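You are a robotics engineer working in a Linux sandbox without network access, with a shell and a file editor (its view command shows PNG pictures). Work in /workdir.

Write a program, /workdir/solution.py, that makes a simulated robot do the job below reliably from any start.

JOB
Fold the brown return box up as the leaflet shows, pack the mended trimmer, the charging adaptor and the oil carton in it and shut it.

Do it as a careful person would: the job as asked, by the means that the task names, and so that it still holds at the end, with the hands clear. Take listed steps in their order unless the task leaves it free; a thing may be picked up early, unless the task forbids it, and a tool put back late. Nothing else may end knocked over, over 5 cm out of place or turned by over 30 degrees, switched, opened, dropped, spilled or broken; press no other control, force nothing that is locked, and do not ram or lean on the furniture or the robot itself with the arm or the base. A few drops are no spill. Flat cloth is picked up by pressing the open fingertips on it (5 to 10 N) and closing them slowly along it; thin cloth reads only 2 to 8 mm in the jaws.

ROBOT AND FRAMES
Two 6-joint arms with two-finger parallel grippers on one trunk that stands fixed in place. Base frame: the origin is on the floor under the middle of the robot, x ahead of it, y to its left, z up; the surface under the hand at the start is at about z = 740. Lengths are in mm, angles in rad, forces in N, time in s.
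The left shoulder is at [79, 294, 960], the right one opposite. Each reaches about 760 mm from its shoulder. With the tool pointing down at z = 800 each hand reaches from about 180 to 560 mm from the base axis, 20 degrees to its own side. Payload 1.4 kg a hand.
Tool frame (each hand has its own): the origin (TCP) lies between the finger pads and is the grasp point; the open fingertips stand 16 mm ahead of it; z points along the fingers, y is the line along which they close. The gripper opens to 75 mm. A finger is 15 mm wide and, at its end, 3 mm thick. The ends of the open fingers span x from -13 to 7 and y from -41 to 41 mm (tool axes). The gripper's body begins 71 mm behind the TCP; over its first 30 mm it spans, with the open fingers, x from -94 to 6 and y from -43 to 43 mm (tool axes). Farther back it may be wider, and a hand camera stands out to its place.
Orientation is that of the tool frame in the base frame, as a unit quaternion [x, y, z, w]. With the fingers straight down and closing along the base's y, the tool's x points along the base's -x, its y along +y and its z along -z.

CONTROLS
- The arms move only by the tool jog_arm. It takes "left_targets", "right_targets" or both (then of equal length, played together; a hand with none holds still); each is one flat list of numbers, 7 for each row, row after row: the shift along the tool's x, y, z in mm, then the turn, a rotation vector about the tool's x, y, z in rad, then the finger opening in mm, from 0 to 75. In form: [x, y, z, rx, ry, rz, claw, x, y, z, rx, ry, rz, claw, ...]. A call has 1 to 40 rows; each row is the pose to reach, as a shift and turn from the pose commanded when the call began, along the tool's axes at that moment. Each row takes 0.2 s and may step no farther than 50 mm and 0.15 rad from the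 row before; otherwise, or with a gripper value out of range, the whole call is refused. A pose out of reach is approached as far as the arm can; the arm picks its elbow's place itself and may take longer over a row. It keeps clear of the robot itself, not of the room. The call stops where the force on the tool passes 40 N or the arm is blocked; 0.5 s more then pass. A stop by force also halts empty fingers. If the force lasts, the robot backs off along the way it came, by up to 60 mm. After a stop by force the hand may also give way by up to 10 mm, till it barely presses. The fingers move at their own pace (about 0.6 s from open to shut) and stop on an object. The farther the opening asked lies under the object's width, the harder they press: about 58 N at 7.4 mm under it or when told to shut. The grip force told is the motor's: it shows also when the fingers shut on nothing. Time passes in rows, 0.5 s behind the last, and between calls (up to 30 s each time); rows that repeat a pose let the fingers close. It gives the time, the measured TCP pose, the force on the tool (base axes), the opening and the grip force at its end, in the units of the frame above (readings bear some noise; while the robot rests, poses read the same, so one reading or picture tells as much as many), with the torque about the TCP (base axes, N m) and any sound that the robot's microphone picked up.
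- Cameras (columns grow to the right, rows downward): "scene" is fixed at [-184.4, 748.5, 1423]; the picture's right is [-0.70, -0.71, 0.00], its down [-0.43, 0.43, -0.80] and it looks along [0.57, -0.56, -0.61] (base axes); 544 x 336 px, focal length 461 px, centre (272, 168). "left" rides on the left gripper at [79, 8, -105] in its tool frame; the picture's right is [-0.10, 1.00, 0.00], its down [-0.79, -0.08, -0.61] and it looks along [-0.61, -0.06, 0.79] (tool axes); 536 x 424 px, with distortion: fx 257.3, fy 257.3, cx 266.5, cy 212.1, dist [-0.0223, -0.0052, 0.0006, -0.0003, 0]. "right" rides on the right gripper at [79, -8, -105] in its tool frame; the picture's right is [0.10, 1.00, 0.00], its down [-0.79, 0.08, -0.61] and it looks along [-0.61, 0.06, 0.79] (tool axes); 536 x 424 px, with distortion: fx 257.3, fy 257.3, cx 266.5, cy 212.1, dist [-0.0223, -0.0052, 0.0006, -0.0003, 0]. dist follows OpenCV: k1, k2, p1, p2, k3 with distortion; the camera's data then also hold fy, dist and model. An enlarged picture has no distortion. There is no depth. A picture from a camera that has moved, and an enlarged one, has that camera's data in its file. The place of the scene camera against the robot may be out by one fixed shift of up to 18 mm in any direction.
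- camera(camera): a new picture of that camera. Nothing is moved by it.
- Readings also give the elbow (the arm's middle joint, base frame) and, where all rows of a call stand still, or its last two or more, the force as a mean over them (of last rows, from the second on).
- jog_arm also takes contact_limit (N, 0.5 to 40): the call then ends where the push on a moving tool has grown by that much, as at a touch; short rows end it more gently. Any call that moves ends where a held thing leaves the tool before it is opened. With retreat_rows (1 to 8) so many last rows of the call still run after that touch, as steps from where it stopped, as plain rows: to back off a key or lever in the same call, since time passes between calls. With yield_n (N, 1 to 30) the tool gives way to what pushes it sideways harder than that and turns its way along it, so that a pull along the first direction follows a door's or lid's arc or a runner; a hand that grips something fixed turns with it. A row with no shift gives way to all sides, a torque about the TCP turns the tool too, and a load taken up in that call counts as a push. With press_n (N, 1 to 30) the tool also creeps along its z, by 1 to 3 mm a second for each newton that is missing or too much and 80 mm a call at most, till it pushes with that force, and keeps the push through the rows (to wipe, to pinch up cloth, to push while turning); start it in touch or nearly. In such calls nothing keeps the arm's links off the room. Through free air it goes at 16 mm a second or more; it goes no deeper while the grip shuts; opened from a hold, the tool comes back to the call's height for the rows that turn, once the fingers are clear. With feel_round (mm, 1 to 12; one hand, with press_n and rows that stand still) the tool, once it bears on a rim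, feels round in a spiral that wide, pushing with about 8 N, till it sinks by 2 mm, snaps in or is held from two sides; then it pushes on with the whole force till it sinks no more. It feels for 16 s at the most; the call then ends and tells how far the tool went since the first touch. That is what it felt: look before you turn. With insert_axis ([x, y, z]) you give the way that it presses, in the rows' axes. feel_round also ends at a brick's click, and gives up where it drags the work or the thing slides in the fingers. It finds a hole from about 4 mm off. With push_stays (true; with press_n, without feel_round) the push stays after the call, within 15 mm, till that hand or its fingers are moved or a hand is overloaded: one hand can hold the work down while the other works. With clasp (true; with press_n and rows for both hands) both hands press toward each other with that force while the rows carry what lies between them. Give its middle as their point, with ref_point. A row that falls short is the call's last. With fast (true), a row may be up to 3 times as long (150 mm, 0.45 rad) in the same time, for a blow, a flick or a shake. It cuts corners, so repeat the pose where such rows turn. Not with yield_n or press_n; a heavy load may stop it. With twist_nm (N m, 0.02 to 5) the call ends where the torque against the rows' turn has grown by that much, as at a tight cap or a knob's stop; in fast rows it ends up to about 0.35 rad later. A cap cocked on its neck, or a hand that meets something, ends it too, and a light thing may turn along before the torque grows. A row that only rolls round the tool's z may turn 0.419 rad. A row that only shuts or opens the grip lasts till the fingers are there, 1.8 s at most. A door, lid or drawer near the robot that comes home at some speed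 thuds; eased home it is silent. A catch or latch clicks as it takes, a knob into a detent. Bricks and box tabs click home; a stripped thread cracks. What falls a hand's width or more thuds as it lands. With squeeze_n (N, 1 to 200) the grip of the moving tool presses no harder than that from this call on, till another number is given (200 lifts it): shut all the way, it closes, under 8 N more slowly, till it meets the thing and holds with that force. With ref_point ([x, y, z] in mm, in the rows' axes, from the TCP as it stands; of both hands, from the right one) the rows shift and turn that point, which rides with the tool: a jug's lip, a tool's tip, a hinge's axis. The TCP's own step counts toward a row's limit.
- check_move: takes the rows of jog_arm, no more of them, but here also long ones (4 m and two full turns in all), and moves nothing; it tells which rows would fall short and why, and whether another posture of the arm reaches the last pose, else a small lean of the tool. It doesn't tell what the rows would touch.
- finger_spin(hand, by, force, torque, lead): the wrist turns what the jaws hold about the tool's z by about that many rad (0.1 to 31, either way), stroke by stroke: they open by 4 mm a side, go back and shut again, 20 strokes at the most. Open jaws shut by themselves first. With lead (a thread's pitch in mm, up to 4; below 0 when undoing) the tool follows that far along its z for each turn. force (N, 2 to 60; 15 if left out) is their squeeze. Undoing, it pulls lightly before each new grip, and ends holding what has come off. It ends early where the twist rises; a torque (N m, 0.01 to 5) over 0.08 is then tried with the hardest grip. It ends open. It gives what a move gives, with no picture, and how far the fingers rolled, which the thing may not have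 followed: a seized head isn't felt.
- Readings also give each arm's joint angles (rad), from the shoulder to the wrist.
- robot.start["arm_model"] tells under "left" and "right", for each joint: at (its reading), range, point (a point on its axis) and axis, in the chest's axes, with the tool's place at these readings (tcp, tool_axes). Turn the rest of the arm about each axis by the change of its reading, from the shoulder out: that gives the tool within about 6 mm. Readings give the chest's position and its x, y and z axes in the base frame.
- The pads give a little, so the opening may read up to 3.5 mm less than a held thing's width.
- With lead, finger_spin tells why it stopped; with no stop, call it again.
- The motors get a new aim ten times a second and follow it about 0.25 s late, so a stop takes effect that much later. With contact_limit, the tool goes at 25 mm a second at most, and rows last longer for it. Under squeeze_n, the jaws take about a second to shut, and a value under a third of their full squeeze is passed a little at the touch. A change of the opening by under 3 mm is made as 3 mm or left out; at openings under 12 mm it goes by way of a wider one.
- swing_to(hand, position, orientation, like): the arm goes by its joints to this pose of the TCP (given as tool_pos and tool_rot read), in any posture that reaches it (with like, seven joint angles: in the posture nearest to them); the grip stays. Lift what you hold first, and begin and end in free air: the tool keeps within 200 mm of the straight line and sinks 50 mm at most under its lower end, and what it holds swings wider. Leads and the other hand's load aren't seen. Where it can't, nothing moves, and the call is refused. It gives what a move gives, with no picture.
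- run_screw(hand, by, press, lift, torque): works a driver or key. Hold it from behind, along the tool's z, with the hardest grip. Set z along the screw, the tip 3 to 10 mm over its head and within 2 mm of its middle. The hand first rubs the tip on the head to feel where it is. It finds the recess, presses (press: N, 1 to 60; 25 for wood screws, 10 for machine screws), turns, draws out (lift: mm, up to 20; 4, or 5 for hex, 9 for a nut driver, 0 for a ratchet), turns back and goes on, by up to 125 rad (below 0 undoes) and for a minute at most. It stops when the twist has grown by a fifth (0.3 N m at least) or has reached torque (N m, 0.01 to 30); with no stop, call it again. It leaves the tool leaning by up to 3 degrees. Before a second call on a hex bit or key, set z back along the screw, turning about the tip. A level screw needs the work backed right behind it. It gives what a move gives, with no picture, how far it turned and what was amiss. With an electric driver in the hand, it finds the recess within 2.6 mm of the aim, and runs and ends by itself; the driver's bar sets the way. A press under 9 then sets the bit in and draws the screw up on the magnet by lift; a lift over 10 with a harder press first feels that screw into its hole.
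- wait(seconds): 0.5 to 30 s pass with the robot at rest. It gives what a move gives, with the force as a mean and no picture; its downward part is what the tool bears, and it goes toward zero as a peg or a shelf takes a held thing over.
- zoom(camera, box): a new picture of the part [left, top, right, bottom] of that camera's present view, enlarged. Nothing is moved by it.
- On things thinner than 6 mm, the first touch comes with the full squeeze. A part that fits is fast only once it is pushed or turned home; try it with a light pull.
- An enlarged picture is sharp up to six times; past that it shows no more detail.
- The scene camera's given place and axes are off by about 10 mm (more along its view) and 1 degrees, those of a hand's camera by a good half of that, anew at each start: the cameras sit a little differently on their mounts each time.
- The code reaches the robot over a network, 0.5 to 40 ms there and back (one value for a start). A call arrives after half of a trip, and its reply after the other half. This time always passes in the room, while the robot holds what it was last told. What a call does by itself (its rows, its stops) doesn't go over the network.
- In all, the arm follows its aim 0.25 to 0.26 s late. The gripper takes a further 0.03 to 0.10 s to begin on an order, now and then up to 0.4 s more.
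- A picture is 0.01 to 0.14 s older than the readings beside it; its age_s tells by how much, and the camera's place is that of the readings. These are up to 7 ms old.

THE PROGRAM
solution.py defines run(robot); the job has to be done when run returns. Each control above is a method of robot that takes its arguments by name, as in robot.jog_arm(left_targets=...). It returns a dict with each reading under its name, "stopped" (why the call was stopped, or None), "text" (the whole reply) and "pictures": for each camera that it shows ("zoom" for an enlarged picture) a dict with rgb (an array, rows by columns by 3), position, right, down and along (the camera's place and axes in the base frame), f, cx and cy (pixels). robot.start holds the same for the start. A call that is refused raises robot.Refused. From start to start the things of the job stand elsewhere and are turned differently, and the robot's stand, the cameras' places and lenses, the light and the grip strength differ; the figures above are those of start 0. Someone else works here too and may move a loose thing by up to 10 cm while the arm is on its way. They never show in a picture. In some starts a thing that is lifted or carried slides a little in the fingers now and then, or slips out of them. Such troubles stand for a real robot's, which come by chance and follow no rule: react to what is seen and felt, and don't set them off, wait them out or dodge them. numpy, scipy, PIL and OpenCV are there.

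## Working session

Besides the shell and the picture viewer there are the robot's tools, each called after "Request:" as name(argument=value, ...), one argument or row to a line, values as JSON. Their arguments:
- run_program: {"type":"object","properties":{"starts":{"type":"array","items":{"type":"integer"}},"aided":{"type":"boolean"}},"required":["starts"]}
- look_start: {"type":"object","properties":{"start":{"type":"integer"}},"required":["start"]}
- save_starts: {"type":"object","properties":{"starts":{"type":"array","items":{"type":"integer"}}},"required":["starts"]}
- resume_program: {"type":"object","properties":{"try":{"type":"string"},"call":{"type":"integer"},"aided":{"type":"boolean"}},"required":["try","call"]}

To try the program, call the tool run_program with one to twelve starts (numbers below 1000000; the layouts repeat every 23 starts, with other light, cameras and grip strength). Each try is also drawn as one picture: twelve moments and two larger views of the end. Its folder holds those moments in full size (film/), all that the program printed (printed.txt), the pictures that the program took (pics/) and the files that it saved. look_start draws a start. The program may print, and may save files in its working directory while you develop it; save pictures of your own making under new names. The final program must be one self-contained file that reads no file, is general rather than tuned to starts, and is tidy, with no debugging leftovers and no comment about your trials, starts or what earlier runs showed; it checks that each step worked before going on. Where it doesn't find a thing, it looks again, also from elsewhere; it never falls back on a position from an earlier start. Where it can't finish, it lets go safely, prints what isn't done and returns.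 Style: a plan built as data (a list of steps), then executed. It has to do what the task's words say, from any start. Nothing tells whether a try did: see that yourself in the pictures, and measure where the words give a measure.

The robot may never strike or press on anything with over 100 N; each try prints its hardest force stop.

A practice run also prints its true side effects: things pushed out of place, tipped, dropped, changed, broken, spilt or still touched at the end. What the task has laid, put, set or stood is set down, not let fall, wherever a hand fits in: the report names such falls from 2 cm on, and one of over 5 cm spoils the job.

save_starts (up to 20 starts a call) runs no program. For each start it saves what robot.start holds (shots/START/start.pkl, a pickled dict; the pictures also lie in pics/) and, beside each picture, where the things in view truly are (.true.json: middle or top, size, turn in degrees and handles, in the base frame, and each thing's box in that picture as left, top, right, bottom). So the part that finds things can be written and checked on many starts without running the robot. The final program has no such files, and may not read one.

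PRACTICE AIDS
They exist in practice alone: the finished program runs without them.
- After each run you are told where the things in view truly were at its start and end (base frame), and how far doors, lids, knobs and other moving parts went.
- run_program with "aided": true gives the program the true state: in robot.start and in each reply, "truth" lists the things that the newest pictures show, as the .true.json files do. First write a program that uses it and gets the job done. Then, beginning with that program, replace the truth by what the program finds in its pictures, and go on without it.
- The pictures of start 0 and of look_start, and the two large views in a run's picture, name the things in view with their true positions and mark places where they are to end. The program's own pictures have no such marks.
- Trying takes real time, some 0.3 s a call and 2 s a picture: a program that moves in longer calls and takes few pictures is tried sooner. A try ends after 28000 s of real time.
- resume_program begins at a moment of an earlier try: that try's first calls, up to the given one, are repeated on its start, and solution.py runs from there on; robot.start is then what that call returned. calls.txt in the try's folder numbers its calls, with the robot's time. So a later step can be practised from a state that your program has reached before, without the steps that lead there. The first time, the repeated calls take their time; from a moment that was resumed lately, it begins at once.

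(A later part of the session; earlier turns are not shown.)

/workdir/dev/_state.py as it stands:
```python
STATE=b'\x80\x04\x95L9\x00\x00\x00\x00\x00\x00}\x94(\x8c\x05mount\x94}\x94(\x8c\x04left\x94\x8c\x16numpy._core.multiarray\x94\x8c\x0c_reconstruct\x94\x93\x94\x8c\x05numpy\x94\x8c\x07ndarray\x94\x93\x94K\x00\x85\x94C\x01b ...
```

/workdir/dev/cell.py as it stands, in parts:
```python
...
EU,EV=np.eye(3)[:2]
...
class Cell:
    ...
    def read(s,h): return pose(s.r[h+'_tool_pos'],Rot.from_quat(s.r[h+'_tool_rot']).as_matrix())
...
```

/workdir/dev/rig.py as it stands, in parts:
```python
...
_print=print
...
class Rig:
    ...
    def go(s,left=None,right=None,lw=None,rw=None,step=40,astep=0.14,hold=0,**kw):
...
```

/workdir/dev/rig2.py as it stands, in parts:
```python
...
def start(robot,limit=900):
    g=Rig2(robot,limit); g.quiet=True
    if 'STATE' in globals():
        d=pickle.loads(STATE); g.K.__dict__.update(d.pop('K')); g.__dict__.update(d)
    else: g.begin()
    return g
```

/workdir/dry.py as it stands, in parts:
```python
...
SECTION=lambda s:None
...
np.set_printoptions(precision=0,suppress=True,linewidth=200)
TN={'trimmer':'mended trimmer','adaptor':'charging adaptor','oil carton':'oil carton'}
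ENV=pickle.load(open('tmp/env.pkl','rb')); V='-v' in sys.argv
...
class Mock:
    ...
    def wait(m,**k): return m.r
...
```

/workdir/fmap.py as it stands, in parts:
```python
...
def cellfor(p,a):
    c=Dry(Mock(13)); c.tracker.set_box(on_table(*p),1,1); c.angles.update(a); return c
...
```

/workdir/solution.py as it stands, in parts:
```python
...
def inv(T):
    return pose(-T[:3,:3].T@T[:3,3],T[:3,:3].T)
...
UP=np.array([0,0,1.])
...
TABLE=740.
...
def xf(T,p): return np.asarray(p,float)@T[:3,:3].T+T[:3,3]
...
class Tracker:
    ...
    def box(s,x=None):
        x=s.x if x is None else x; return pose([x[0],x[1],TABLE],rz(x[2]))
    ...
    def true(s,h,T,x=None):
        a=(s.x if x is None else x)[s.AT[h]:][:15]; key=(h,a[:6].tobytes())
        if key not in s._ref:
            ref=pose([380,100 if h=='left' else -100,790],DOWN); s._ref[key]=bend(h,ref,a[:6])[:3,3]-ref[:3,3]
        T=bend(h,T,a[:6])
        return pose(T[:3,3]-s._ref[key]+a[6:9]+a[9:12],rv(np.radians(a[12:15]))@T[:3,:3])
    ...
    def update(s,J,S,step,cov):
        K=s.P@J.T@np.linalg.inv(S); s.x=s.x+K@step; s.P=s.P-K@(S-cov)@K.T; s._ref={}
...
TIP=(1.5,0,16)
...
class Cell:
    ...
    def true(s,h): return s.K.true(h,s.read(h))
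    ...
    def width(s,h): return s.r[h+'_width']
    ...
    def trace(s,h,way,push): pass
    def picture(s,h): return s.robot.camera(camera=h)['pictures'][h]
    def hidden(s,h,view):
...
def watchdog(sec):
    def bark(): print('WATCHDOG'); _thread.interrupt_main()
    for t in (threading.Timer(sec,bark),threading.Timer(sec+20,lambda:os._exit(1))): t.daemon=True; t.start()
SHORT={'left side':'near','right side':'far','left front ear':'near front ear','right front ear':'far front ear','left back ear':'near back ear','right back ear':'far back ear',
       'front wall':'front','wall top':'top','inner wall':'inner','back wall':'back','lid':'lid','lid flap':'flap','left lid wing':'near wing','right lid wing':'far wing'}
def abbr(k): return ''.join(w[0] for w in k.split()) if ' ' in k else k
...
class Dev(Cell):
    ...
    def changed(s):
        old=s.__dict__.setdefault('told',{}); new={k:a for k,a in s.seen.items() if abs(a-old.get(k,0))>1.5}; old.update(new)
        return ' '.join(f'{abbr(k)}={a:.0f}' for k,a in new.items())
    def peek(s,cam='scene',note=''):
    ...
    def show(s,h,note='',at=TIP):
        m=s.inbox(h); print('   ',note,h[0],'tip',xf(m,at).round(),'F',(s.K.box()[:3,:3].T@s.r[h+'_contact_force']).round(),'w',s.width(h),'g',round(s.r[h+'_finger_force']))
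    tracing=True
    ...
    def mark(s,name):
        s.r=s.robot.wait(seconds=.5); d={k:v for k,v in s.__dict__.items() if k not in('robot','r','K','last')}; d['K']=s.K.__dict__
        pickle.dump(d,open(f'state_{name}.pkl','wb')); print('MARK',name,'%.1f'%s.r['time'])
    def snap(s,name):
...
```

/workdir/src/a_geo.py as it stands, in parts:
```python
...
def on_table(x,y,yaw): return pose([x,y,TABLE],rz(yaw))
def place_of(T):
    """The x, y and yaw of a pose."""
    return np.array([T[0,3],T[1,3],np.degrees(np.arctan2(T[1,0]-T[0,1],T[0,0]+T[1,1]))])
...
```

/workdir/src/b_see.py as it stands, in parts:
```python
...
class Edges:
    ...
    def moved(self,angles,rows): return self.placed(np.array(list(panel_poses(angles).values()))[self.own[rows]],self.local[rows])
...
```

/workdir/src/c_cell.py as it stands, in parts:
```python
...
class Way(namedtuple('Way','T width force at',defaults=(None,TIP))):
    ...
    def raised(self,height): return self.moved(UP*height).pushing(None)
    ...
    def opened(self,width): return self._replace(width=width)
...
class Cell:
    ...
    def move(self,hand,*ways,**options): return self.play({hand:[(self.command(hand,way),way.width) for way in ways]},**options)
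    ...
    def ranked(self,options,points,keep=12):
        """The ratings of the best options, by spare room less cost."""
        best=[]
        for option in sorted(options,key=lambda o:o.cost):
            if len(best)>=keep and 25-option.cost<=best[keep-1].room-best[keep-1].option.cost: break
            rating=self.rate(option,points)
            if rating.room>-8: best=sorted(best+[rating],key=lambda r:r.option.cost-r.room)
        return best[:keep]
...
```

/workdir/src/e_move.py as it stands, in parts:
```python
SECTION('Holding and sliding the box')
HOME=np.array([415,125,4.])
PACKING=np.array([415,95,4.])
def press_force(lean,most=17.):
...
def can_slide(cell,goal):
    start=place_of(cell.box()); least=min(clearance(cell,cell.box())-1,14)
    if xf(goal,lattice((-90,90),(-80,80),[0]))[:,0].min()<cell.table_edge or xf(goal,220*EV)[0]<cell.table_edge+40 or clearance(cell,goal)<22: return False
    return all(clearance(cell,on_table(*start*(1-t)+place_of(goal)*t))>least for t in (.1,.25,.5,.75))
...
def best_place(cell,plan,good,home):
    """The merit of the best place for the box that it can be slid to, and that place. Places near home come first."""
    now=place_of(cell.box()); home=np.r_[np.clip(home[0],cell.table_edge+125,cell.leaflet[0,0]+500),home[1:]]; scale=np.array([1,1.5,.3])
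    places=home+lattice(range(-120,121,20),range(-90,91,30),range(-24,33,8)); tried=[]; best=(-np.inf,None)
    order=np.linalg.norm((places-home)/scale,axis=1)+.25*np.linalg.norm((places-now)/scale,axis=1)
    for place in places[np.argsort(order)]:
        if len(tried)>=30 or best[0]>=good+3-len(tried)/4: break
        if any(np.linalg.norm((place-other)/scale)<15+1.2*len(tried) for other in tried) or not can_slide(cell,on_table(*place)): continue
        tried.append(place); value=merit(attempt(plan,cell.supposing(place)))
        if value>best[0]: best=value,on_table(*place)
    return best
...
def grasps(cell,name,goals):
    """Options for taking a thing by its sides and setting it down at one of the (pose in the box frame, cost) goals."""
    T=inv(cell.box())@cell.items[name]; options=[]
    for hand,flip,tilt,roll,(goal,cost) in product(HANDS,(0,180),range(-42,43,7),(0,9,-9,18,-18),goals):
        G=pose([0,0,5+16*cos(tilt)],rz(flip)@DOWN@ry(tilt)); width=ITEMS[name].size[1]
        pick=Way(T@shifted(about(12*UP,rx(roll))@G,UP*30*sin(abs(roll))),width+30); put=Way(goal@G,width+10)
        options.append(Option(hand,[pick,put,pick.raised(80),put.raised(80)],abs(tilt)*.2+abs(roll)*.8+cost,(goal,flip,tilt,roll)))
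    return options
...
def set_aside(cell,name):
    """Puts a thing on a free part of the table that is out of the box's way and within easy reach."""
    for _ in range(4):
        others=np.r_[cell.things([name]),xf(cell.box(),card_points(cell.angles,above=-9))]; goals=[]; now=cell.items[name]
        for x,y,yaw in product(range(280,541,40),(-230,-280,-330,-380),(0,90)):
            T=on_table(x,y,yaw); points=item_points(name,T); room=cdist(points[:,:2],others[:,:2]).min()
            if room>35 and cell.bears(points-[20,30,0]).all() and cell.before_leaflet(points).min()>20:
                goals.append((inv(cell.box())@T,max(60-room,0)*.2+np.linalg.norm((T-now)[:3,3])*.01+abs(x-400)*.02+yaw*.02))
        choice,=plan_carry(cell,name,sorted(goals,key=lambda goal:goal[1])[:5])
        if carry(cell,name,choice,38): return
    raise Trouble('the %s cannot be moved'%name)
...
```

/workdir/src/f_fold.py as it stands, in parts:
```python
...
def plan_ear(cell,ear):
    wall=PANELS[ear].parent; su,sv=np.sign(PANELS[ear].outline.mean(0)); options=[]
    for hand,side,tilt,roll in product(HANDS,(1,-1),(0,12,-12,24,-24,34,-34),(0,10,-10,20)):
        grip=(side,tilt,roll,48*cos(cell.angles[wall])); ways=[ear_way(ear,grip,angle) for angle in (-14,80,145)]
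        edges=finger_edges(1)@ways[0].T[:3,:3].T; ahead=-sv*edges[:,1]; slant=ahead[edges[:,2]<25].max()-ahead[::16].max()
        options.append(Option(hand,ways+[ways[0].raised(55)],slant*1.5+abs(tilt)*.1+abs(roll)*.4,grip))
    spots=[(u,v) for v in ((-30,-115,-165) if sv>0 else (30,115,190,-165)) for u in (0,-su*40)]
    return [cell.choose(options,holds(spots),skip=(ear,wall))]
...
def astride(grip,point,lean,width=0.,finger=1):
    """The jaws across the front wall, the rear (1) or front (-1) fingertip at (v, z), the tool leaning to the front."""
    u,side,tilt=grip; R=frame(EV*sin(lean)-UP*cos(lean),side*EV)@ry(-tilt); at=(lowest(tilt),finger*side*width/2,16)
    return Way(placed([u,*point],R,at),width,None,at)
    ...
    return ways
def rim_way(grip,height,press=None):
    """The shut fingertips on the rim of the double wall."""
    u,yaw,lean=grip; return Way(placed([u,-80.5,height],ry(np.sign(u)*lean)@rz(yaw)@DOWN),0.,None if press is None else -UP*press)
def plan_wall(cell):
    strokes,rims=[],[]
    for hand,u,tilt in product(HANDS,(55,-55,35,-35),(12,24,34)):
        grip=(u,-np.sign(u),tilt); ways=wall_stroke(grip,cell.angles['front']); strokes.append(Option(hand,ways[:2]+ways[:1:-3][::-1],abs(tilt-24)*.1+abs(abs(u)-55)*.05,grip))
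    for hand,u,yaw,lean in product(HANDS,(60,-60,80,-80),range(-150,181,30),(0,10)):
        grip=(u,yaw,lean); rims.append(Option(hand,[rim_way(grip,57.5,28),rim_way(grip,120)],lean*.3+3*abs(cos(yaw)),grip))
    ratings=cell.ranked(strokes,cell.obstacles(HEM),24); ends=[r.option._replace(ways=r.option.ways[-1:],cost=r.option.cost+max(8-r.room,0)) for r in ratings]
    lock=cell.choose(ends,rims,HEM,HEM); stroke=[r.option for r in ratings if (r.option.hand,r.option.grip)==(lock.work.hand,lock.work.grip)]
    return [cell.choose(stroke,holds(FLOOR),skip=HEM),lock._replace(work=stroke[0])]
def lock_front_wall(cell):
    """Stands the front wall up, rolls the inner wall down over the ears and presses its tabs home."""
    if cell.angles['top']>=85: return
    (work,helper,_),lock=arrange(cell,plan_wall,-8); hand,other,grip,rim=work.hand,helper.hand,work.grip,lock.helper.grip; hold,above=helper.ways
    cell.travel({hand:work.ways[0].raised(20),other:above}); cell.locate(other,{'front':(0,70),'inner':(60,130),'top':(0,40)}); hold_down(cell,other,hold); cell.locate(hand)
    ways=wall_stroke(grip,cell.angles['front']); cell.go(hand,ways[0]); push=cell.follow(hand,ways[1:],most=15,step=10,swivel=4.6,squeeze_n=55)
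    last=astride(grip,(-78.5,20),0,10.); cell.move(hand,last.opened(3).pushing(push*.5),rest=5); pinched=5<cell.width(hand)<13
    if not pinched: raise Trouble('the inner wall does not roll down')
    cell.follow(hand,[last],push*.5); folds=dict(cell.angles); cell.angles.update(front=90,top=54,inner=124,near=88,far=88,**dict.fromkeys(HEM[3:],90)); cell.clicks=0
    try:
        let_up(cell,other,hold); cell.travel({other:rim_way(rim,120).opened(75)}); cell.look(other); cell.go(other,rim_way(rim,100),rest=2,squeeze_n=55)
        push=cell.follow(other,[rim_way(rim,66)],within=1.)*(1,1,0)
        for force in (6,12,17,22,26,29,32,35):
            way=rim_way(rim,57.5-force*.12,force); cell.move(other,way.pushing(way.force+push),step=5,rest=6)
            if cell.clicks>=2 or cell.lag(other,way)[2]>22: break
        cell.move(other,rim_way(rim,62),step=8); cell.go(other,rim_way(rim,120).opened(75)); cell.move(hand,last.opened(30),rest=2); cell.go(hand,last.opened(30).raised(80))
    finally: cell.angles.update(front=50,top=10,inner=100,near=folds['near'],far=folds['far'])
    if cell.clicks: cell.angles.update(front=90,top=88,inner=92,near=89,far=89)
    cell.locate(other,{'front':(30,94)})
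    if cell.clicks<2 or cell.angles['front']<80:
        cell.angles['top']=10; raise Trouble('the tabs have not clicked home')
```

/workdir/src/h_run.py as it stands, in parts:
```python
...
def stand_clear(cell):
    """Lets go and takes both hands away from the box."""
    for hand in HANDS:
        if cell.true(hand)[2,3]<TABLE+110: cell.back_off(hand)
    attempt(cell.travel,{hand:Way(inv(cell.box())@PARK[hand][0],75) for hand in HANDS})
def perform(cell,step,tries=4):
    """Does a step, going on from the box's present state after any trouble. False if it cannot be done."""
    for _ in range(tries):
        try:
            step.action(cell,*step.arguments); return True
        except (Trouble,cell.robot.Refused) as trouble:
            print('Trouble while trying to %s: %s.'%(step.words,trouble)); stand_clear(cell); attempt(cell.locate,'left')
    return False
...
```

```bash
cd /workdir; python3 - <<'E'
s=open('/workdir/src/f_fold.py').read()
s=s.replace("slant*1.5+abs(tilt)*.1+abs(roll)*.4,grip","slant*1.2+abs(tilt)*.04+abs(roll)*.7,grip")
s=s.replace("""ends=[r.option._replace(ways=r.option.ways[-1:],cost=r.option.cost+max(8-r.room,0)) for r in ratings]""","""ends=[r.option._replace(ways=[r.option.ways[-1],pinch_rim(r.option.grip)],cost=r.option.cost+max(8-r.room,0)) for r in ratings]""")
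s=s.replace("""def rim_way(grip""","""def pinch_rim(grip): return astride(grip,(-78.5,20),0,10.)
def rim_way(grip""").replace("last=astride(grip,(-78.5,20),0,10.);","last=pinch_rim(grip);")
s=s.replace("[rim_way(grip,57.5,28),rim_way(grip,120)],lean*.3+3*abs(cos(yaw))","[rim_way(grip,50,32),rim_way(grip,62),rim_way(grip,120).opened(75)],lean*.3+2*abs(cos(yaw))")
s=s.replace("cell.go(other,rim_way(rim,120).opened(75)); cell.move(hand,last.opened(30),rest=2); cell.go(hand,last.opened(30).raised(80))","cell.go(other,rim_way(rim,120).opened(75),rim_way(rim,150).opened(75).moved(70*EV)); cell.move(hand,last.opened(30),rest=2); cell.go(hand,last.opened(30).raised(80))")
open('/workdir/src/f_fold.py','w').write(s)
E
python3 fmap.py ffe,nfe,wall [402] [128] [-2] -v; time python3 fmap.py all [380,420,460,500] [70,115,160] [-8,4,16]
```

```text
               ffe   nfe   wall  
 402  128  -2  r -3  [['25', -1, -34, 10, (9.158831778074155)], ['25', (0, 115), 60, 0]]r  4  [['18', 1, -34, 0, (9.158831778074155)], ['18', (0, 115), 90, 0]]r  4  [['9', -55, (1), 34], ['9', (0, 60), 0, 0], ['10', -55, (1), 34], ['10', 80, 60, 0]]
               far   near  fbe   nbe   ffe   nfe   inner sweep wall  fw    nw    flap  lid   
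 380   70  -8  l  8  l-14  l  6  l  6  r  4  r-23  l -3  r  4    --  l  8  l -0  l  8  l  1  
 380   70   4  l  6  l -6  l  6  l-12  r  4  r -5  r -3  r  4  r  2  l  8  l-13  l  8  l  0  
 380   70  16  l  8  l  3  l  4    --  r -8  r  2  r -3  r  4  r  3  l  8    --  l  8  l  0  
 380  115  -8  l  8  l-14  l  5  l  6  r  4  r-23  l -3  r  6  r -6  l  8  l -0  l  8  l  1  
 380  115   4  l  8  l -5  l  6  l -7  r -3  r -5  l -3  r  4  r  2  l  8  l-21  l  8  l  4  
 380  115  16  l  8  l  7  l  5    --  r-10  r  2  l -3  r  4  r  3  l  8    --  l  8  l  4  
 380  160  -8  l  8  l -9  l  5  l  6  r  4  r-23  l -3  r  6  r -4  l  8  l -0  l  8  l -3  
 380  160   4  l  8  l -4  l  6  l -9  r -3  r -5  l -3  r  4  r  2  l  8  l-22  l  8  l  1  
 380  160  16  l  8  l  6  l  5    --  r -8  r  4  l -3  r  3  r  3  l  8    --  l  8  l  0  
 420   70  -8  r -9  l -2  l -1  l  7  r  4  r  4  l -3  r  4    --  l -3  l -0  l  8  l  1  
 420   70   4  l -6  l -2  l  6  l  2  r -3  r  2  l-10  r  4    --  l  8  l  8  l  8  l  0  
 420   70  16  l  2  l -1  l  4  l-15  r-10  r  5  r -3  r  4    --  l  8  l -5  l  8  l  0  
 420  115  -8  l -3  l -2  l -1  l  7  r  4  r  4  l -3  r  6  r  4  l  2  l -0  l  8  l  1  
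 420  115   4  l  6  l -1  l  6  l  2  r-10  r  4  l -3  r  4  r -5  l  8  l  8  l  8  l  1  
 420  115  16  l  3  l -0  l  5  l-10  r-25  r  2  l-10  r  6  r -7  l  8  l -8  l  8  l  4  
 420  160  -8  l  4  l -2  l -2  l  5  r -3  r  4  l -3  r  6  r  4  l  4  l -1  l  8  l -5  
 420  160   4  l  8  l -0  l  5  l  5  r-10  r  4  l -3  r  4  r  4  l  8  l  8  l  8  l -3  
 420  160  16  l  6  l -0  l  4  l-17  l-30  r  4  l -3  r  3  r  3  l  8  l -8  l  8  l -2  
 460   70  -8    --  r-12  l -9  l  7  r -3  r  4  l-10  r  4    --    --  l -6  l  7  l  0  
 460   70   4  l-21  l -6  l -1  l  5  r-10  r  4  r-10  r  4    --  l  2  l -0  l  8  l  0  
 460   70  16  l -3  l -5  l  2  l  2    --  r  6  r-10  r  4    --  l  8  l  8  l  8  l -1  
 460  115  -8    --  l -5  l -9  l  7  r -3  r  4  l -3  r  6    --    --  l -6  l  7  l -2  
 460  115   4  l-11  l -5  l -2  l  4  r-12  r  4  l-10  r  3    --  l -2  l -0  l  8  l  1  
 460  115  16  l -3  l -2  l  2  l  0  l-45  r  2  r-10  r  6    --  l  8  l  8  l  8  l -2  
 460  160  -8    --  l -5  l -9  l  5  r-10  r  4  l -3  r  6    --    --  l -5  l  7  l-18  
 460  160   4  l-11  l -2  l -2  l  3  l-40  r  4  l -3  r  2    --  l -4  l -0  l  8  l -6  
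 460  160  16  l  6  l -2  l  4  l -0  l-41  r  4  l-10  r  1    --  l  8  l  8  l  8  l -4  
 500   70  -8    --  r-16  l-37  l  5  r-11  r  4  l-14  r  4    --    --    --  l  6  l -6  
 500   70   4    --  l-14  l-10  l  3    --  r  4  r-14  r  3    --    --  l -5  l  8  l -3  
 500   70  16  l-20  l-10  l -5  l -0    --  r  6  r-10  r  3    --  l  8  l -0  l  8  l-10  
 500  115  -8    --  l-20  l-21  l  5  r-10  r  4  l-10  r  5    --    --  l-21  l  6  l-12  
 500  115   4    --  l -6  l-10  l  2    --  r  4  l-14  r  2    --    --  l -7  l  8  l -6  
 500  115  16  l-14  l -6  l -6  l -0    --  r  5  r-14  r  1    --  l  8  l -0  l  8  l -4  
 500  160  -8    --  l-20  l-21  l  3  r-17  r  4  l -3  r  4    --    --  l-18  l  2    --  
 500  160   4    --  l -5  l-12  l  2    --  r  4  l-10  r  3    --    --  l -6  l  7  l-10  
 500  160  16  l-21  l -6  l -5  l  1    --  r  4  l-14  r  4    --  l  1  l -0  l  8  l -7  
real	4m18.834s
user	8m3.308s
sys	0m2.372s
```

```bash
cd /workdir; mkdir -p dv; cat > dv/debug.py <<'E'
import pickle,threading,os,_thread,sys,time,traceback
_LOG=open('log.txt','w',buffering=1); _print=print; _REC=open('looks.pkl','wb')
def print(*a,**k): _print(*a,file=_LOG,**k)
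np.set_printoptions(precision=0,suppress=True,linewidth=200)
def watchdog(sec):
    def bark(): print('WATCHDOG'); _thread.interrupt_main()
    for t in (threading.Timer(sec,bark),threading.Timer(sec+20,lambda:os._exit(1))): t.daemon=True; t.start()
SHORT={'left side':'near','right side':'far','left front ear':'near front ear','right front ear':'far front ear','left back ear':'near back ear','right back ear':'far back ear',
       'front wall':'front','wall top':'top','inner wall':'inner','back wall':'back','lid':'lid','lid flap':'flap','left lid wing':'near wing','right lid wing':'far wing'}
TN={'trimmer':'mended trimmer','adaptor':'charging adaptor','oil carton':'oil carton'}
def abbr(k): return ''.join(w[0] for w in k.split()) if ' ' in k else k
def caller(*skip):
    f=sys._getframe(2)
    while f.f_code.co_name in ('play','move','go','look','locate','measure','<lambda>','view','spot')+skip: f=f.f_back
    return f.f_code.co_name
HELP=True; TRACE=(); FIRST=0; LAST=99; LIMIT=3000
class Tap:
    def __init__(s,robot,cell): s.r,s.c,s.start,s.Refused=robot,cell,robot.start,robot.Refused; s.pics=0
    def __getattr__(s,k): return getattr(s.r,k)
    def camera(s,**k):
        r=s.r.camera(**k); s.pics+=1; s.c.truth(r); return r
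class Dev(Cell):
    def __init__(s,robot): s.T={}; s.seen={}; s.told={}; s.known={}; Cell.__init__(s,Tap(robot,s))
    def state(s): return {**{k:v for k,v in s.__dict__.items() if k not in('robot','views','tracker','reply')},'tracker':s.tracker.__dict__,'reply':{k:v for k,v in s.reply.items() if k not in('pictures','truth','text','arm_model')}}
    def truth(s,r):
        s.seen={}
        if 'truth' not in r: return
        t=r['truth']; t=t['things'] if isinstance(t,dict) else t; T={x['name'].replace('brown return box','').strip():x for x in t}; s.T.update(T); s.now=T
        s.seen={SHORT.get(k,k):x['now'] for k,x in T.items() if 'now' in x}; s.known.update(s.seen)
    def changed(s,least=2.5):
        new={k:a for k,a in s.seen.items() if abs(a-s.told.get(k,0))>least}; s.told.update(new); return ' '.join(f'{abbr(k)}={a:.0f}' for k,a in new.items())
    def peek(s,note='',cam='scene'): s.robot.camera(camera=cam); print('   peek',note,s.changed(1.5))
    def sight(s,*a,**k):
        r=Cell.sight(s,*a,**k); s.fits.append('%d/%.2f'%(r[1].good,r[1].share)); return r
    def look(s,hand,folds=None,far=False):
        before=copy.deepcopy(s.state()); s.fits=[]; ok=Cell.look(s,hand,folds,far); who=caller(); out=''
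        pickle.dump(dict(state=before,hand=hand,folds=folds,far=far,pic=s.robot.pics,seen=s.seen,known=dict(s.known),box=s.T.get(''),who=who),_REC); _REC.flush()
        if not ok: out+=' FAILED'
        elif s.seen:
            b=s.T['']; e=place_of(s.box())-[*b['centre'][:2],b['yaw']]; e[2]=(e[2]+90)%180-90
            if np.hypot(*e[:2])>12 or abs(e[2])>3: out+=' BOXERR %s'%e
        for n in (folds or ()) if ok else ():
            out+=' %s %.0f'%(abbr(n),s.angles[n])
            if n in s.seen:
                e=s.angles[n]-s.seen[n]; s.told[n]=s.seen[n]; out+='(%.0f)'%s.seen[n] if abs(e)>1.5 else ''
                if abs(e)>5:
                    out+='BAD'
                    if HELP: s.angles[n]=s.seen[n]
        off=' '.join('%s!%.0f/%.0f'%(abbr(n),s.angles[n],a) for n,a in s.seen.items() if abs(a-s.angles[n])>7 and abs(a-s.told.get(n,0))>2.5); s.changed()
        if out or off or len(s.fits)>2: print('  #%d %s %s%s %s'%(s.robot.pics,who,hand[0],out,off),*(s.fits if len(s.fits)>2 or not ok else ()))
        return ok
    def spot(s,view,camera,name):
        T,q=Cell.spot(s,view,camera,name); who=caller()
        if who not in('survey','<genexpr>'):
            pickle.dump(dict(state=s.state(),item=name,camera=camera,pic=s.robot.pics,true=s.T.get(TN[name]),who=who),_REC); _REC.flush(); t=s.T.get(TN[name]); e=''
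            if t and T is not None: e=place_of(inv(on_table(*t['centre'][:2],t['yaw']))@T); e[2]=(e[2]+90)%180-90
            print('  #%d %s spot %.2f'%(s.robot.pics,who,q),e,'' if not t else 'z%.0f'%(t['centre'][2]-TABLE))
        return T,q
    def play(s,goals,**k):
        ok=Cell.play(s,goals,**k); bad=[l[:90] for l in s.reply['text'].split('\n') if 'heard' in l or 'reach' in l or 'short' in l]
        if not ok or bad: print('  STOP' if not ok else '  NOTE',caller(),'t%.0f'%s.reply['time'],(s.reply['stopped'] or '')[:75],*bad)
        who=caller('follow','settle')
        if who in TRACE:
            h=next(iter(goals)); s.robot.camera(camera=h); print('    >',who,h[0],xf(inv(s.box())@s.true(h),TIP),'F',s.box()[:3,:3].T@s.reply[h+'_contact_force'],'w%.0f'%s.width(h),s.changed(1.5))
        return ok
    def mark(s,name):
        s.wait(.5); pickle.dump(s.state(),open(f'state_{name}.pkl','wb')); return s.reply['time']
_slide,_arrange,_aside,_take=slide,arrange,set_aside,take
def slide(c,goal): a=place_of(c.box()); _slide(c,goal); print('  slid',a,'>',place_of(goal),place_of(c.box()))
def set_aside(c,n): print('  aside',n); _aside(c,n)
def take(c,n,ch): r=_take(c,n,ch); print('  take',r,'w%.1f'%c.width(ch.work.hand)); return r
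def brief(g): return ','.join('%.0f'%x if np.ndim(x)==0 else '(%s)'%brief(x) for x in g if np.ndim(x)<2) if g is not None else '-'
def arrange(c,*a,**k):
    r=_arrange(c,*a,**k); print('  plan',place_of(c.box()),*['%s[%s|%s]%.0f'%(x.work.hand[0],brief(x.work.grip),brief(x.helper.grip),x.spare) for x in r]); return r
def run(robot):
    watchdog(LIMIT); c=Dev(robot); t0=time.time()
    if 'STATE' in globals():
        d=pickle.loads(STATE); c.tracker.__dict__.update(d.pop('tracker')); d.pop('reply'); c.__dict__.update(d)
    try:
        for i,step in enumerate(PLAN):
            if i<FIRST or i>LAST: continue
            print('MARK %d %.1f %s [%.0fs]'%(i,c.mark(i),step.words,time.time()-t0))
            if not perform(c,step): print('GAVE UP'); break
            if i==0: print('  edge',c.table_edge,'foot',c.leaflet[[0,-16],:2].ravel(),*[(n[0],place_of(T)) for n,T in c.items.items()],list(c.mounts))
        print('MARK %d %.1f end [%.0fs]'%(min(LAST+1,len(PLAN)),c.mark(min(LAST+1,len(PLAN))),time.time()-t0)); stand_clear(c)
    except Exception: print(traceback.format_exc()[-900:])
E
cat > b.sh <<'E'
#!/bin/bash
# b.sh 'python settings' : dev build
cd /workdir; (echo 'def SECTION(s): pass'; cat src/*.py dv/debug.py; echo "$1"; [ -n "$2" ] && cat $2) > solution.py; python3 -m py_compile solution.py
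E
cat > r.sh <<'E'
#!/bin/bash
# r.sh RUNDIRPREFIX MARK 'settings' : build with the saved state
cd /workdir; d=$(ls -d runs/$1 | head -1)
python3 -c "print('FIRST=$2; STATE='+repr(open('$d/state_$2.pkl','rb').read()))" > dv/_state.py
./b.sh "$3" dv/_state.py; echo $d; t=$(grep "MARK $2 " $d/log.txt | cut -d' ' -f3); awk -v t=$t '$4=="wait" && $2>t-0.75 && $2<t+0.2' $d/calls.txt
E
sed -i 's/HOME=np.array(\[415,125,4.\])/HOME=np.array([412,135,0.])/; s/PACKING=np.array(\[415,95,4.\])/PACKING=np.array([412,105,4.])/; s/lattice((-90,90),(-80,80),\[0\])/lattice((-76,76),(-80,80),[0])/; s/cell.table_edge+125,cell.leaflet\[0,0\]+500)/cell.table_edge+100,np.inf)/' src/e_move.py
timeout 500 python3 dry.py 2 12 10 11
```

```text
2 edge 170 [324. 239.  30.] |su l17/0 >[332. 225. -24.] l2/6 |fbe l25/4 |nbe l25/4 |ffe r17/4 |nfe aside:t[ 400. -280.    0.] >[432. 165.   0.] r25/6 |inn l3/6 r24/2 |fwu r10/4+r7/1 |fwu l11/0  !take_edge<roll_up<fold_up [99. 99. 23. -3.]  !take_edge<roll_up<fold_up [99. 99. 23. -3.]  !land<take_raised<roll_up [99. 99. 21. -1.]  !land<take_raised<roll_up [99. 99. 21.  1.] |nwu l25/8 |fu l17/1 |oil l11/0 |tri r6/8 |ada >[412.  75.   4.] r-4/0 |lid l25/8+l25/3  calls 397 rows 2729 looks 92 cpu 70
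12 edge 290 [510. 237.  41.] |su l25/10 >[392. 165.   0.] l17/0 |fbe l25/2 |nbe l25/10 |ffe r22/12 |nfe r21/12 |inn l3/6 r24/2 |fwu r6/3+r3/1 |fwu l17/0 |nwu >[412. 135.  -8.] l0/1 |fu l17/1 |oil aside:o TROUBLE the arms do not reach there  calls 299 rows 2104 looks 69 cpu 42
10 edge 190 [320.  76.   7.] |su l17/0 >[412. 135.   0.] l19/8 |fbe l25/3 |nbe l25/1 |ffe >[392. 105.  -8.] r24/5 |nfe >[412. 135.   0.] r25/6 |inn l3/6 r24/4 |fwu r11/4+r4/2 |fwu l17/0 |nwu l25/8 |fu l17/1 |oil aside:o  !take<carry<set_aside [99.  2. 56. 99.]  !take<carry<set_aside [99.  2. 66. 99.][ 400. -330.   90.] >[412. 105.   4.] r2/7 |tri r7/6 |ada >[412.  75.   4.] r-1/0 |lid l25/8+l25/3  calls 408 rows 2825 looks 96 cpu 70
11 edge 275 [476. 181.  21.] |su l24/10 >[412. 165.   0.] l17/0 |fbe l25/3 |nbe l25/1 |ffe >[392. 165.  -8.] r25/5 |nfe >[412. 165.   0.] r25/6 |inn l3/6 r25/5 |fwu r13/6+r12/2 |fwu l17/0 |nwu >[432. 135.   0.] l3/0 |fu l17/1 |oil aside:o[ 400. -280.    0.] >[412. 105.   4.] r1/7 |tri r7/6 |ada r2/3 |lid l25/4+l25/4  calls 408 rows 2860 looks 96 cpu 61
```

```bash
cd /workdir; cat > t1.py <<'E'
from fmap import *
for s in range(23):
    T=truth(s); out=''
    for n,t in TN.items():
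        c=cellfor((412,135,0),{}); c.items={n:on_table(*T[t]['centre'][:2],T[t]['yaw'])}
        o=[x._replace(ways=x.ways[::2]) for x in grasps(c,n,[(np.eye(4),0)])]; r=c.ranked(o,np.zeros((0,3)),200)
        b=max(r,key=lambda r:min(r.room,8)-r.option.cost,default=None)
        if b is None or min(b.room,8)-b.option.cost<0: out+='  %s %s '%(n,place_of(c.items[n]))+('none' if b is None else '%s %s room %.0f'%(b.option.hand,b.option.grip[1:],b.room))
    if out: print(s,out)
E
python3 t1.py; ./b.sh
```

```text
0   adaptor [552.  30.  70.] right (0, -35, 0) room 7
10   oil carton [ 188. -144. -167.] left (180, 21, 0) room 3
11   oil carton [ 623. -143.  -60.] right (180, 0, 18) room 14
12   trimmer [ 590.   12. -144.] right (180, -42, 0) room 22  oil carton [ 643. -149.  145.] right (180, -35, -9) room 8
16   adaptor [ 694. -199.  163.] right (180, -42, -9) room 9
20   oil carton [ 620.  -35. -164.] right (180, -42, 0) room 22
```

```bash
cd /workdir; python3 - <<'E'
s=open('/workdir/src/e_move.py').read()
s=s.replace("""for x,y,yaw in product(range(280,541,40),(-230,-280,-330,-380),(0,90)):
            T=on_table(x,y,yaw);""","""for x,y,yaw in product(range(290,541,50),(-220,-280,-340),(0,35,-35,70,-70)):
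            T=on_table(x,y,place_of(now)[2]+yaw);""").replace("+abs(x-400)*.02+yaw*.02))","+abs(x-420)*.015+abs(yaw)*.01))").replace("key=lambda goal:goal[1])[:5])","key=lambda goal:goal[1])[:24])")
open('/workdir/src/e_move.py','w').write(s)
E
./b.sh; (timeout 900 python3 dry.py 12 16 7 14 15 20 > tmp/dry.txt 2>&1 &)
```

```text
(no output)
```

Request:
run_program(
  starts=[13,8,19,0],
  aided=true,
)

```text
start 13: the program ran to its end; ended at 708 s after 413 calls; force stops 2, the hardest at 41 N; side effects: none; picture: runs/065_start13/film.png
truly, at the start (base frame, mm): brown return box middle [415.0, 76.0, 741.0], turned -4.0 degrees; mended trimmer middle [373.0, -177.0, 752.0], turned -173.0 degrees; brown return box inside top [415.0, 77.0, 743.0], turned -4.0 degrees; charging adaptor middle [474.0, -297.0, 752.0], turned 2.0 degrees; oil carton middle [589.0, -210.0, 752.0], turned 174.0 degrees; brown return box left side middle [288.0, 85.0, 741.0], turned to 0.0 degrees (shut 90.0, open 0.0); brown return box left back ear middle [296.0, 196.0, 741.0], turned to 0.0 degrees (shut 90.0, open 0.0); brown return box left front ear middle [280.0, -28.0, 741.0], turned to -0.0 degrees (shut 90.0, open 0.0); brown return box back wall middle [423.0, 188.0, 741.0], turned to -0.0 degrees (shut 90.0, open 0.0); brown return box front wall middle [407.0, -36.0, 741.0], turned to -0.0 degrees (shut 90.0, open 0.0); brown return box wall top middle [405.0, -65.0, 741.0], turned to -0.0 degrees (shut 90.0, open 0.0); brown return box inner wall middle [403.0, -93.0, 741.0], turned to -0.0 degrees (shut 90.0, open 0.0); brown return box right side middle [542.0, 67.0, 741.0], turned to 0.0 degrees (shut 90.0, open 0.0); brown return box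 left lid wing middle [314.0, 306.0, 741.0], turned to 0.0 degrees (shut 90.0, open 0.0); brown return box lid middle [430.0, 294.0, 741.0], turned to 0.0 degrees (shut 90.0, open 0.0); brown return box right back ear middle [549.0, 178.0, 741.0], turned to 0.0 degrees (shut 90.0, open 0.0)
truly, at the end (base frame, mm): brown return box middle [411.0, 163.0, 741.0], turned -11.0 degrees; mended trimmer middle [373.0, -177.0, 752.0], turned -173.0 degrees; brown return box inside top [412.0, 165.0, 743.0], turned -11.0 degrees; charging adaptor middle [474.0, -297.0, 752.0], turned 2.0 degrees; oil carton middle [589.0, -210.0, 752.0], turned 174.0 degrees; brown return box left lid wing middle [338.0, 404.0, 742.0], turned to 0.4 degrees (shut 90.0, open 0.0); brown return box left back ear middle [350.0, 262.0, 772.0], turned to 84.5 degrees (shut 90.0, open 0.0); brown return box lid middle [452.0, 378.0, 742.0], turned to -0.0 degrees (shut 90.0, open 0.0); brown return box back wall middle [432.0, 273.0, 742.0], turned to 0.0 degrees (shut 90.0, open 0.0); brown return box left side middle [306.0, 183.0, 767.0], turned to 78.3 degrees (shut 90.0, open 0.0); brown return box lid flap middle [472.0, 479.0, 742.0], turned to 0.1 degrees (shut 90.0, open 0.0); brown return box right back ear middle [504.0, 231.0, 772.0], turned to 87.2 degrees (shut 90.0, open 0.0); brown return box right lid wing middle [568.0, 360.0, 742.0], turned to 0.1 degrees (shut 90.0, open 0.0); brown return box left front ear middle [318.0, 94.0, 772.0], turned to 85.3 degrees (shut 90.0, open 0.0); brown return box inner wall middle [384.0, 19.0, 773.0], turned to 76.1 degrees (shut 90.0, open 0.0); brown return box right side middle [516.0, 143.0, 767.0], turned to 79.3 degrees (shut 90.0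, open 0.0)
truly, parts that move: brown return box left side turns from 90 (shut) to 0 (open) degrees: 0 at the start, 0 to 132.3 on the way, 78.3 at the end; brown return box left back ear turns from 90 (shut) to 0 (open) degrees: 0 at the start, 0 to 147.1 on the way, 84.5 at the end; brown return box left front ear turns from 90 (shut) to 0 (open) degrees: -0 at the start, -0 to 147.9 on the way, 85.3 at the end; brown return box back wall turns from 90 (shut) to 0 (open) degrees: -0 at the start, -0.3 to 0.7 on the way, 0 at the end; brown return box front wall turns from 90 (shut) to 0 (open) degrees: -0 at the start, -0.2 to 26.4 on the way, 6.5 at the end; brown return box wall top turns from 90 (shut) to 0 (open) degrees: -0 at the start, -0.5 to 13.2 on the way, 1.4 at the end; brown return box inner wall turns from 90 (shut) to 0 (open) degrees: -0 at the start, -0 to 132.6 on the way, 76.1 at the end; brown return box right side turns from 90 (shut) to 0 (open) degrees: 0 at the start, 0 to 135.3 on the way, 79.3 at the end

start 8: the program ran to its end; ended at 693 s after 395 calls; force stops 4, the hardest at 44 N; side effects: none; picture: runs/065_start8/film.png
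truly, at the start (base frame, mm): brown return box middle [477.0, 83.0, 741.0], turned -2.0 degrees; mended trimmer middle [581.0, -183.0, 752.0], turned -12.0 degrees; brown return box inside top [477.0, 85.0, 743.0], turned -2.0 degrees; charging adaptor middle [417.0, -340.0, 752.0], turned -156.0 degrees; oil carton middle [537.0, -309.0, 752.0], turned -112.0 degrees; brown return box left front ear middle [346.0, -25.0, 741.0], turned to -0.0 degrees (shut 90.0, open 0.0); brown return box left side middle [349.0, 88.0, 741.0], turned to 0.0 degrees (shut 90.0, open 0.0); brown return box left back ear middle [353.0, 199.0, 741.0], turned to 0.0 degrees (shut 90.0, open 0.0); brown return box front wall middle [473.0, -29.0, 741.0], turned to -0.0 degrees (shut 90.0, open 0.0); brown return box wall top middle [472.0, -58.0, 741.0], turned to -0.0 degrees (shut 90.0, open 0.0); brown return box inner wall middle [471.0, -86.0, 741.0], turned to -0.0 degrees (shut 90.0, open 0.0); brown return box back wall middle [480.0, 196.0, 741.0], turned to -0.0 degrees (shut 90.0, open 0.0); brown return box left lid wing middle [367.0, 310.0, 741.0], turned to 0.0 degrees (shut 90.0, open 0.0); brown return box right front ear middle [600.0, -33.0, 741.0], turned to -0.0 degrees (shut 90.0, open 0.0); brown return box right side middle [604.0, 79.0, 741.0], turned to 0.0 degrees (shut 90.0, open 0.0); brown return box lid middle [484.0, 303.0, 741.0], turned to 0.0 degrees (shut 90.0, open 0.0)
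truly, at the end (base frame, mm): brown return box middle [411.0, 121.0, 741.0], turned -4.0 degrees; mended trimmer middle [581.0, -183.0, 752.0], turned -12.0 degrees; brown return box inside top [411.0, 123.0, 743.0], turned -4.0 degrees; charging adaptor middle [417.0, -340.0, 752.0], turned -156.0 degrees; oil carton middle [537.0, -309.0, 752.0], turned -112.0 degrees; brown return box left lid wing middle [310.0, 352.0, 742.0], turned to 0.5 degrees (shut 90.0, open 0.0); brown return box lid middle [426.0, 340.0, 742.0], turned to -0.0 degrees (shut 90.0, open 0.0); brown return box lid flap middle [433.0, 442.0, 742.0], turned to 0.0 degrees (shut 90.0, open 0.0); brown return box left back ear middle [338.0, 213.0, 772.0], turned to 83.4 degrees (shut 90.0, open 0.0); brown return box back wall middle [419.0, 233.0, 742.0], turned to 0.0 degrees (shut 90.0, open 0.0); brown return box left side middle [305.0, 129.0, 767.0], turned to 77.7 degrees (shut 90.0, open 0.0); brown return box right lid wing middle [543.0, 335.0, 742.0], turned to 0.3 degrees (shut 90.0, open 0.0); brown return box right back ear middle [495.0, 201.0, 772.0], turned to 85.5 degrees (shut 90.0, open 0.0); brown return box inner wall middle [401.0, -26.0, 768.0], turned to 79.8 degrees (shut 90.0, open 0.0); brown return box wall top middle [402.0, -19.0, 742.0], turned to 1.4 degrees (shut 90.0, open 0.0); brown return box left front ear middle [327.0, 42.0, 773.0], turned to 86.9 degrees (shut 90.0, open 0.0)
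truly, parts that move: brown return box left front ear turns from 90 (shut) to 0 (open) degrees: -0 at the start, -0 to 150.4 on the way, 86.9 at the end; brown return box left side turns from 90 (shut) to 0 (open) degrees: 0 at the start, 0 to 131.7 on the way, 77.7 at the end; brown return box left back ear turns from 90 (shut) to 0 (open) degrees: 0 at the start, 0 to 144.9 on the way, 83.4 at the end; brown return box front wall turns from 90 (shut) to 0 (open) degrees: -0 at the start, -0.2 to 7.7 on the way, 1 at the end; brown return box wall top turns from 90 (shut) to 0 (open) degrees: -0 at the start, -0.7 to 13.4 on the way, 1.4 at the end; brown return box inner wall turns from 90 (shut) to 0 (open) degrees: -0 at the start, -0 to 136.9 on the way, 79.8 at the end; brown return box back wall turns from 90 (shut) to 0 (open) degrees: -0 at the start, -0.9 to 0.5 on the way, 0 at the end; brown return box left lid wing turns from 90 (shut) to 0 (open) degrees: 0 at the start, 0 to 0.5 on the way, 0.5 at the end

start 19: the program ran to its end; ended at 1450 s after 890 calls; force stops 1, the hardest at 40 N; side effects: none; picture: runs/065_start19/film.png
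truly, at the start (base frame, mm): brown return box middle [337.0, 33.0, 741.0], turned 18.0 degrees; mended trimmer middle [551.0, -184.0, 752.0], turned -124.0 degrees; brown return box inside top [336.0, 34.0, 743.0], turned 18.0 degrees; charging adaptor middle [330.0, -272.0, 752.0], turned 63.0 degrees; oil carton middle [431.0, -226.0, 752.0], turned 139.0 degrees; brown return box left side middle [216.0, -8.0, 741.0], turned to 0.0 degrees (shut 90.0, open 0.0); brown return box back wall middle [301.0, 139.0, 741.0], turned to -0.0 degrees (shut 90.0, open 0.0); brown return box left back ear middle [181.0, 98.0, 741.0], turned to 0.0 degrees (shut 90.0, open 0.0); brown return box left front ear middle [252.0, -114.0, 741.0], turned to -0.0 degrees (shut 90.0, open 0.0); brown return box front wall middle [372.0, -74.0, 741.0], turned to -0.0 degrees (shut 90.0, open 0.0); brown return box wall top middle [381.0, -101.0, 741.0], turned to -0.0 degrees (shut 90.0, open 0.0); brown return box inner wall middle [390.0, -128.0, 741.0], turned to -0.0 degrees (shut 90.0, open 0.0); brown return box right side middle [457.0, 73.0, 741.0], turned to 0.0 degrees (shut 90.0, open 0.0); brown return box lid middle [267.0, 241.0, 741.0], turned to -0.0 degrees (shut 90.0, open 0.0); brown return box left lid wing middle [155.0, 207.0, 741.0], turned to 0.0 degrees (shut 90.0, open 0.0); brown return box right back ear middle [422.0, 179.0, 741.0], turned to 0.0 degrees (shut 90.0, open 0.0)
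truly, at the end (base frame, mm): brown return box middle [421.0, 265.0, 741.0], turned 17.0 degrees; mended trimmer middle [551.0, -184.0, 752.0], turned -124.0 degrees; brown return box inside top [421.0, 266.0, 743.0], turned 17.0 degrees; charging adaptor middle [330.0, -272.0, 752.0], turned 63.0 degrees; oil carton middle [431.0, -226.0, 752.0], turned 139.0 degrees; brown return box left back ear middle [315.0, 323.0, 776.0], turned to 82.3 degrees (shut 90.0, open 0.0); brown return box left lid wing middle [245.0, 444.0, 742.0], turned to 1.3 degrees (shut 90.0, open 0.0); brown return box left side middle [315.0, 232.0, 765.0], turned to 68.2 degrees (shut 90.0, open 0.0); brown return box back wall middle [389.0, 372.0, 742.0], turned to 0.0 degrees (shut 90.0, open 0.0); brown return box lid middle [358.0, 474.0, 742.0], turned to -0.0 degrees (shut 90.0, open 0.0); brown return box right back ear middle [474.0, 370.0, 774.0], turned to 85.0 degrees (shut 90.0, open 0.0); brown return box lid flap middle [328.0, 573.0, 742.0], turned to 0.7 degrees (shut 90.0, open 0.0); brown return box left front ear middle [366.0, 155.0, 776.0], turned to 79.6 degrees (shut 90.0, open 0.0); brown return box right lid wing middle [469.0, 511.0, 742.0], turned to 0.6 degrees (shut 90.0, open 0.0); brown return box right side middle [525.0, 296.0, 766.0], turned to 73.7 degrees (shut 90.0, open 0.0); brown return box front wall middle [452.0, 162.0, 757.0], turned to 36.8 degrees (shut 90.0, open 0.0)
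truly, parts that move: brown return box left side turns from 90 (shut) to 0 (open) degrees: 0 at the start, 0 to 131.3 on the way, 68.2 at the end; brown return box back wall turns from 90 (shut) to 0 (open) degrees: -0 at the start, -3.9 to 0.8 on the way, 0 at the end; brown return box left back ear turns from 90 (shut) to 0 (open) degrees: 0 at the start, 0 to 145.7 on the way, 82.3 at the end; brown return box left front ear turns from 90 (shut) to 0 (open) degrees: -0 at the start, -0 to 149.1 on the way, 79.6 at the end; brown return box front wall turns from 90 (shut) to 0 (open) degrees: -0 at the start, -0.2 to 93.6 on the way, 36.8 at the end; brown return box wall top turns from 90 (shut) to 0 (open) degrees: -0 at the start, -6.3 to 13.4 on the way, 7.1 at the end; brown return box inner wall turns from 90 (shut) to 0 (open) degrees: -0 at the start, -0.1 to 132.3 on the way, 41.1 at the end; brown return box right side turns from 90 (shut) to 0 (open) degrees: 0 at the start, 0 to 127.9 on the way, 73.7 at the end

start 0: the program ran to its end; ended at 726 s after 428 calls; force stops 0; side effects: none; picture: runs/065_start0/film.png
truly, at the start (base frame, mm): brown return box middle [436.0, 260.0, 741.0], turned -12.0 degrees; mended trimmer middle [333.0, -117.0, 752.0], turned 14.0 degrees; brown return box inside top [436.0, 261.0, 743.0], turned -12.0 degrees; charging adaptor middle [552.0, 30.0, 752.0], turned 70.0 degrees; oil carton middle [469.0, -142.0, 752.0], turned 152.0 degrees; brown return box left front ear middle [288.0, 177.0, 741.0], turned to -0.0 degrees (shut 90.0, open 0.0); brown return box left side middle [312.0, 287.0, 741.0], turned to 0.0 degrees (shut 90.0, open 0.0); brown return box front wall middle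 [412.0, 150.0, 741.0], turned to -0.0 degrees (shut 90.0, open 0.0); brown return box wall top middle [406.0, 122.0, 741.0], turned to 0.0 degrees (shut 90.0, open 0.0); brown return box inner wall middle [399.0, 94.0, 741.0], turned to 0.0 degrees (shut 90.0, open 0.0); brown return box left back ear middle [336.0, 396.0, 741.0], turned to 0.0 degrees (shut 90.0, open 0.0); brown return box back wall middle [460.0, 369.0, 741.0], turned to 0.0 degrees (shut 90.0, open 0.0); brown return box right front ear middle [536.0, 122.0, 742.0], turned to -0.0 degrees (shut 90.0, open 0.0); brown return box right side middle [560.0, 232.0, 741.0], turned to -0.0 degrees (shut 90.0, open 0.0); brown return box right back ear middle [584.0, 341.0, 741.0], turned to 0.0 degrees (shut 90.0, open 0.0); brown return box left lid wing middle [370.0, 502.0, 741.0], turned to 0.0 degrees (shut 90.0, open 0.0)
truly, at the end (base frame, mm): brown return box middle [406.0, 212.0, 742.0], turned -11.0 degrees; mended trimmer middle [333.0, -117.0, 752.0], turned 14.0 degrees; brown return box inside top [406.0, 214.0, 743.0], turned -11.0 degrees; charging adaptor middle [552.0, 30.0, 752.0], turned 70.0 degrees; oil carton middle [469.0, -142.0, 752.0], turned 152.0 degrees; brown return box left back ear middle [345.0, 312.0, 772.0], turned to 83.7 degrees (shut 90.0, open 0.0); brown return box left lid wing middle [334.0, 453.0, 742.0], turned to 0.3 degrees (shut 90.0, open 0.0); brown return box lid middle [448.0, 428.0, 741.0], turned to 0.0 degrees (shut 90.0, open 0.0); brown return box back wall middle [428.0, 323.0, 741.0], turned to 0.1 degrees (shut 90.0, open 0.0); brown return box left side middle [301.0, 233.0, 767.0], turned to 78.0 degrees (shut 90.0, open 0.0); brown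 return box lid flap middle [468.0, 528.0, 742.0], turned to 0.0 degrees (shut 90.0, open 0.0); brown return box right back ear middle [499.0, 279.0, 772.0], turned to 89.1 degrees (shut 90.0, open 0.0); brown return box left front ear middle [313.0, 144.0, 773.0], turned to 85.8 degrees (shut 90.0, open 0.0); brown return box right lid wing middle [563.0, 408.0, 742.0], turned to 0.4 degrees (shut 90.0, open 0.0); brown return box right side middle [511.0, 192.0, 767.0], turned to 78.2 degrees (shut 90.0, open 0.0); brown return box front wall middle [384.0, 102.0, 742.0], turned to -0.2 degrees (shut 90.0, open 0.0)
truly, parts that move: brown return box left front ear turns from 90 (shut) to 0 (open) degrees: -0 at the start, -0.1 to 148.5 on the way, 85.8 at the end; brown return box left side turns from 90 (shut) to 0 (open) degrees: 0 at the start, 0 to 131.9 on the way, 78 at the end; brown return box front wall turns from 90 (shut) to 0 (open) degrees: -0 at the start, -0.4 to 9 on the way, -0.2 at the end; brown return box wall top turns from 90 (shut) to 0 (open) degrees: 0 at the start, -3.2 to 13.6 on the way, -1.5 at the end; brown return box inner wall turns from 90 (shut) to 0 (open) degrees: 0 at the start, -0.3 to 133.2 on the way, 55.9 at the end; brown return box left back ear turns from 90 (shut) to 0 (open) degrees: 0 at the start, 0 to 145.9 on the way, 83.7 at the end; brown return box back wall turns from 90 (shut) to 0 (open) degrees: 0 at the start, -0.4 to 0.7 on the way, 0.1 at the end; brown return box right front ear turns from 90 (shut) to 0 (open) degrees: -0 at the start, -0 to 150 on the way, 86.3 at the end
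```

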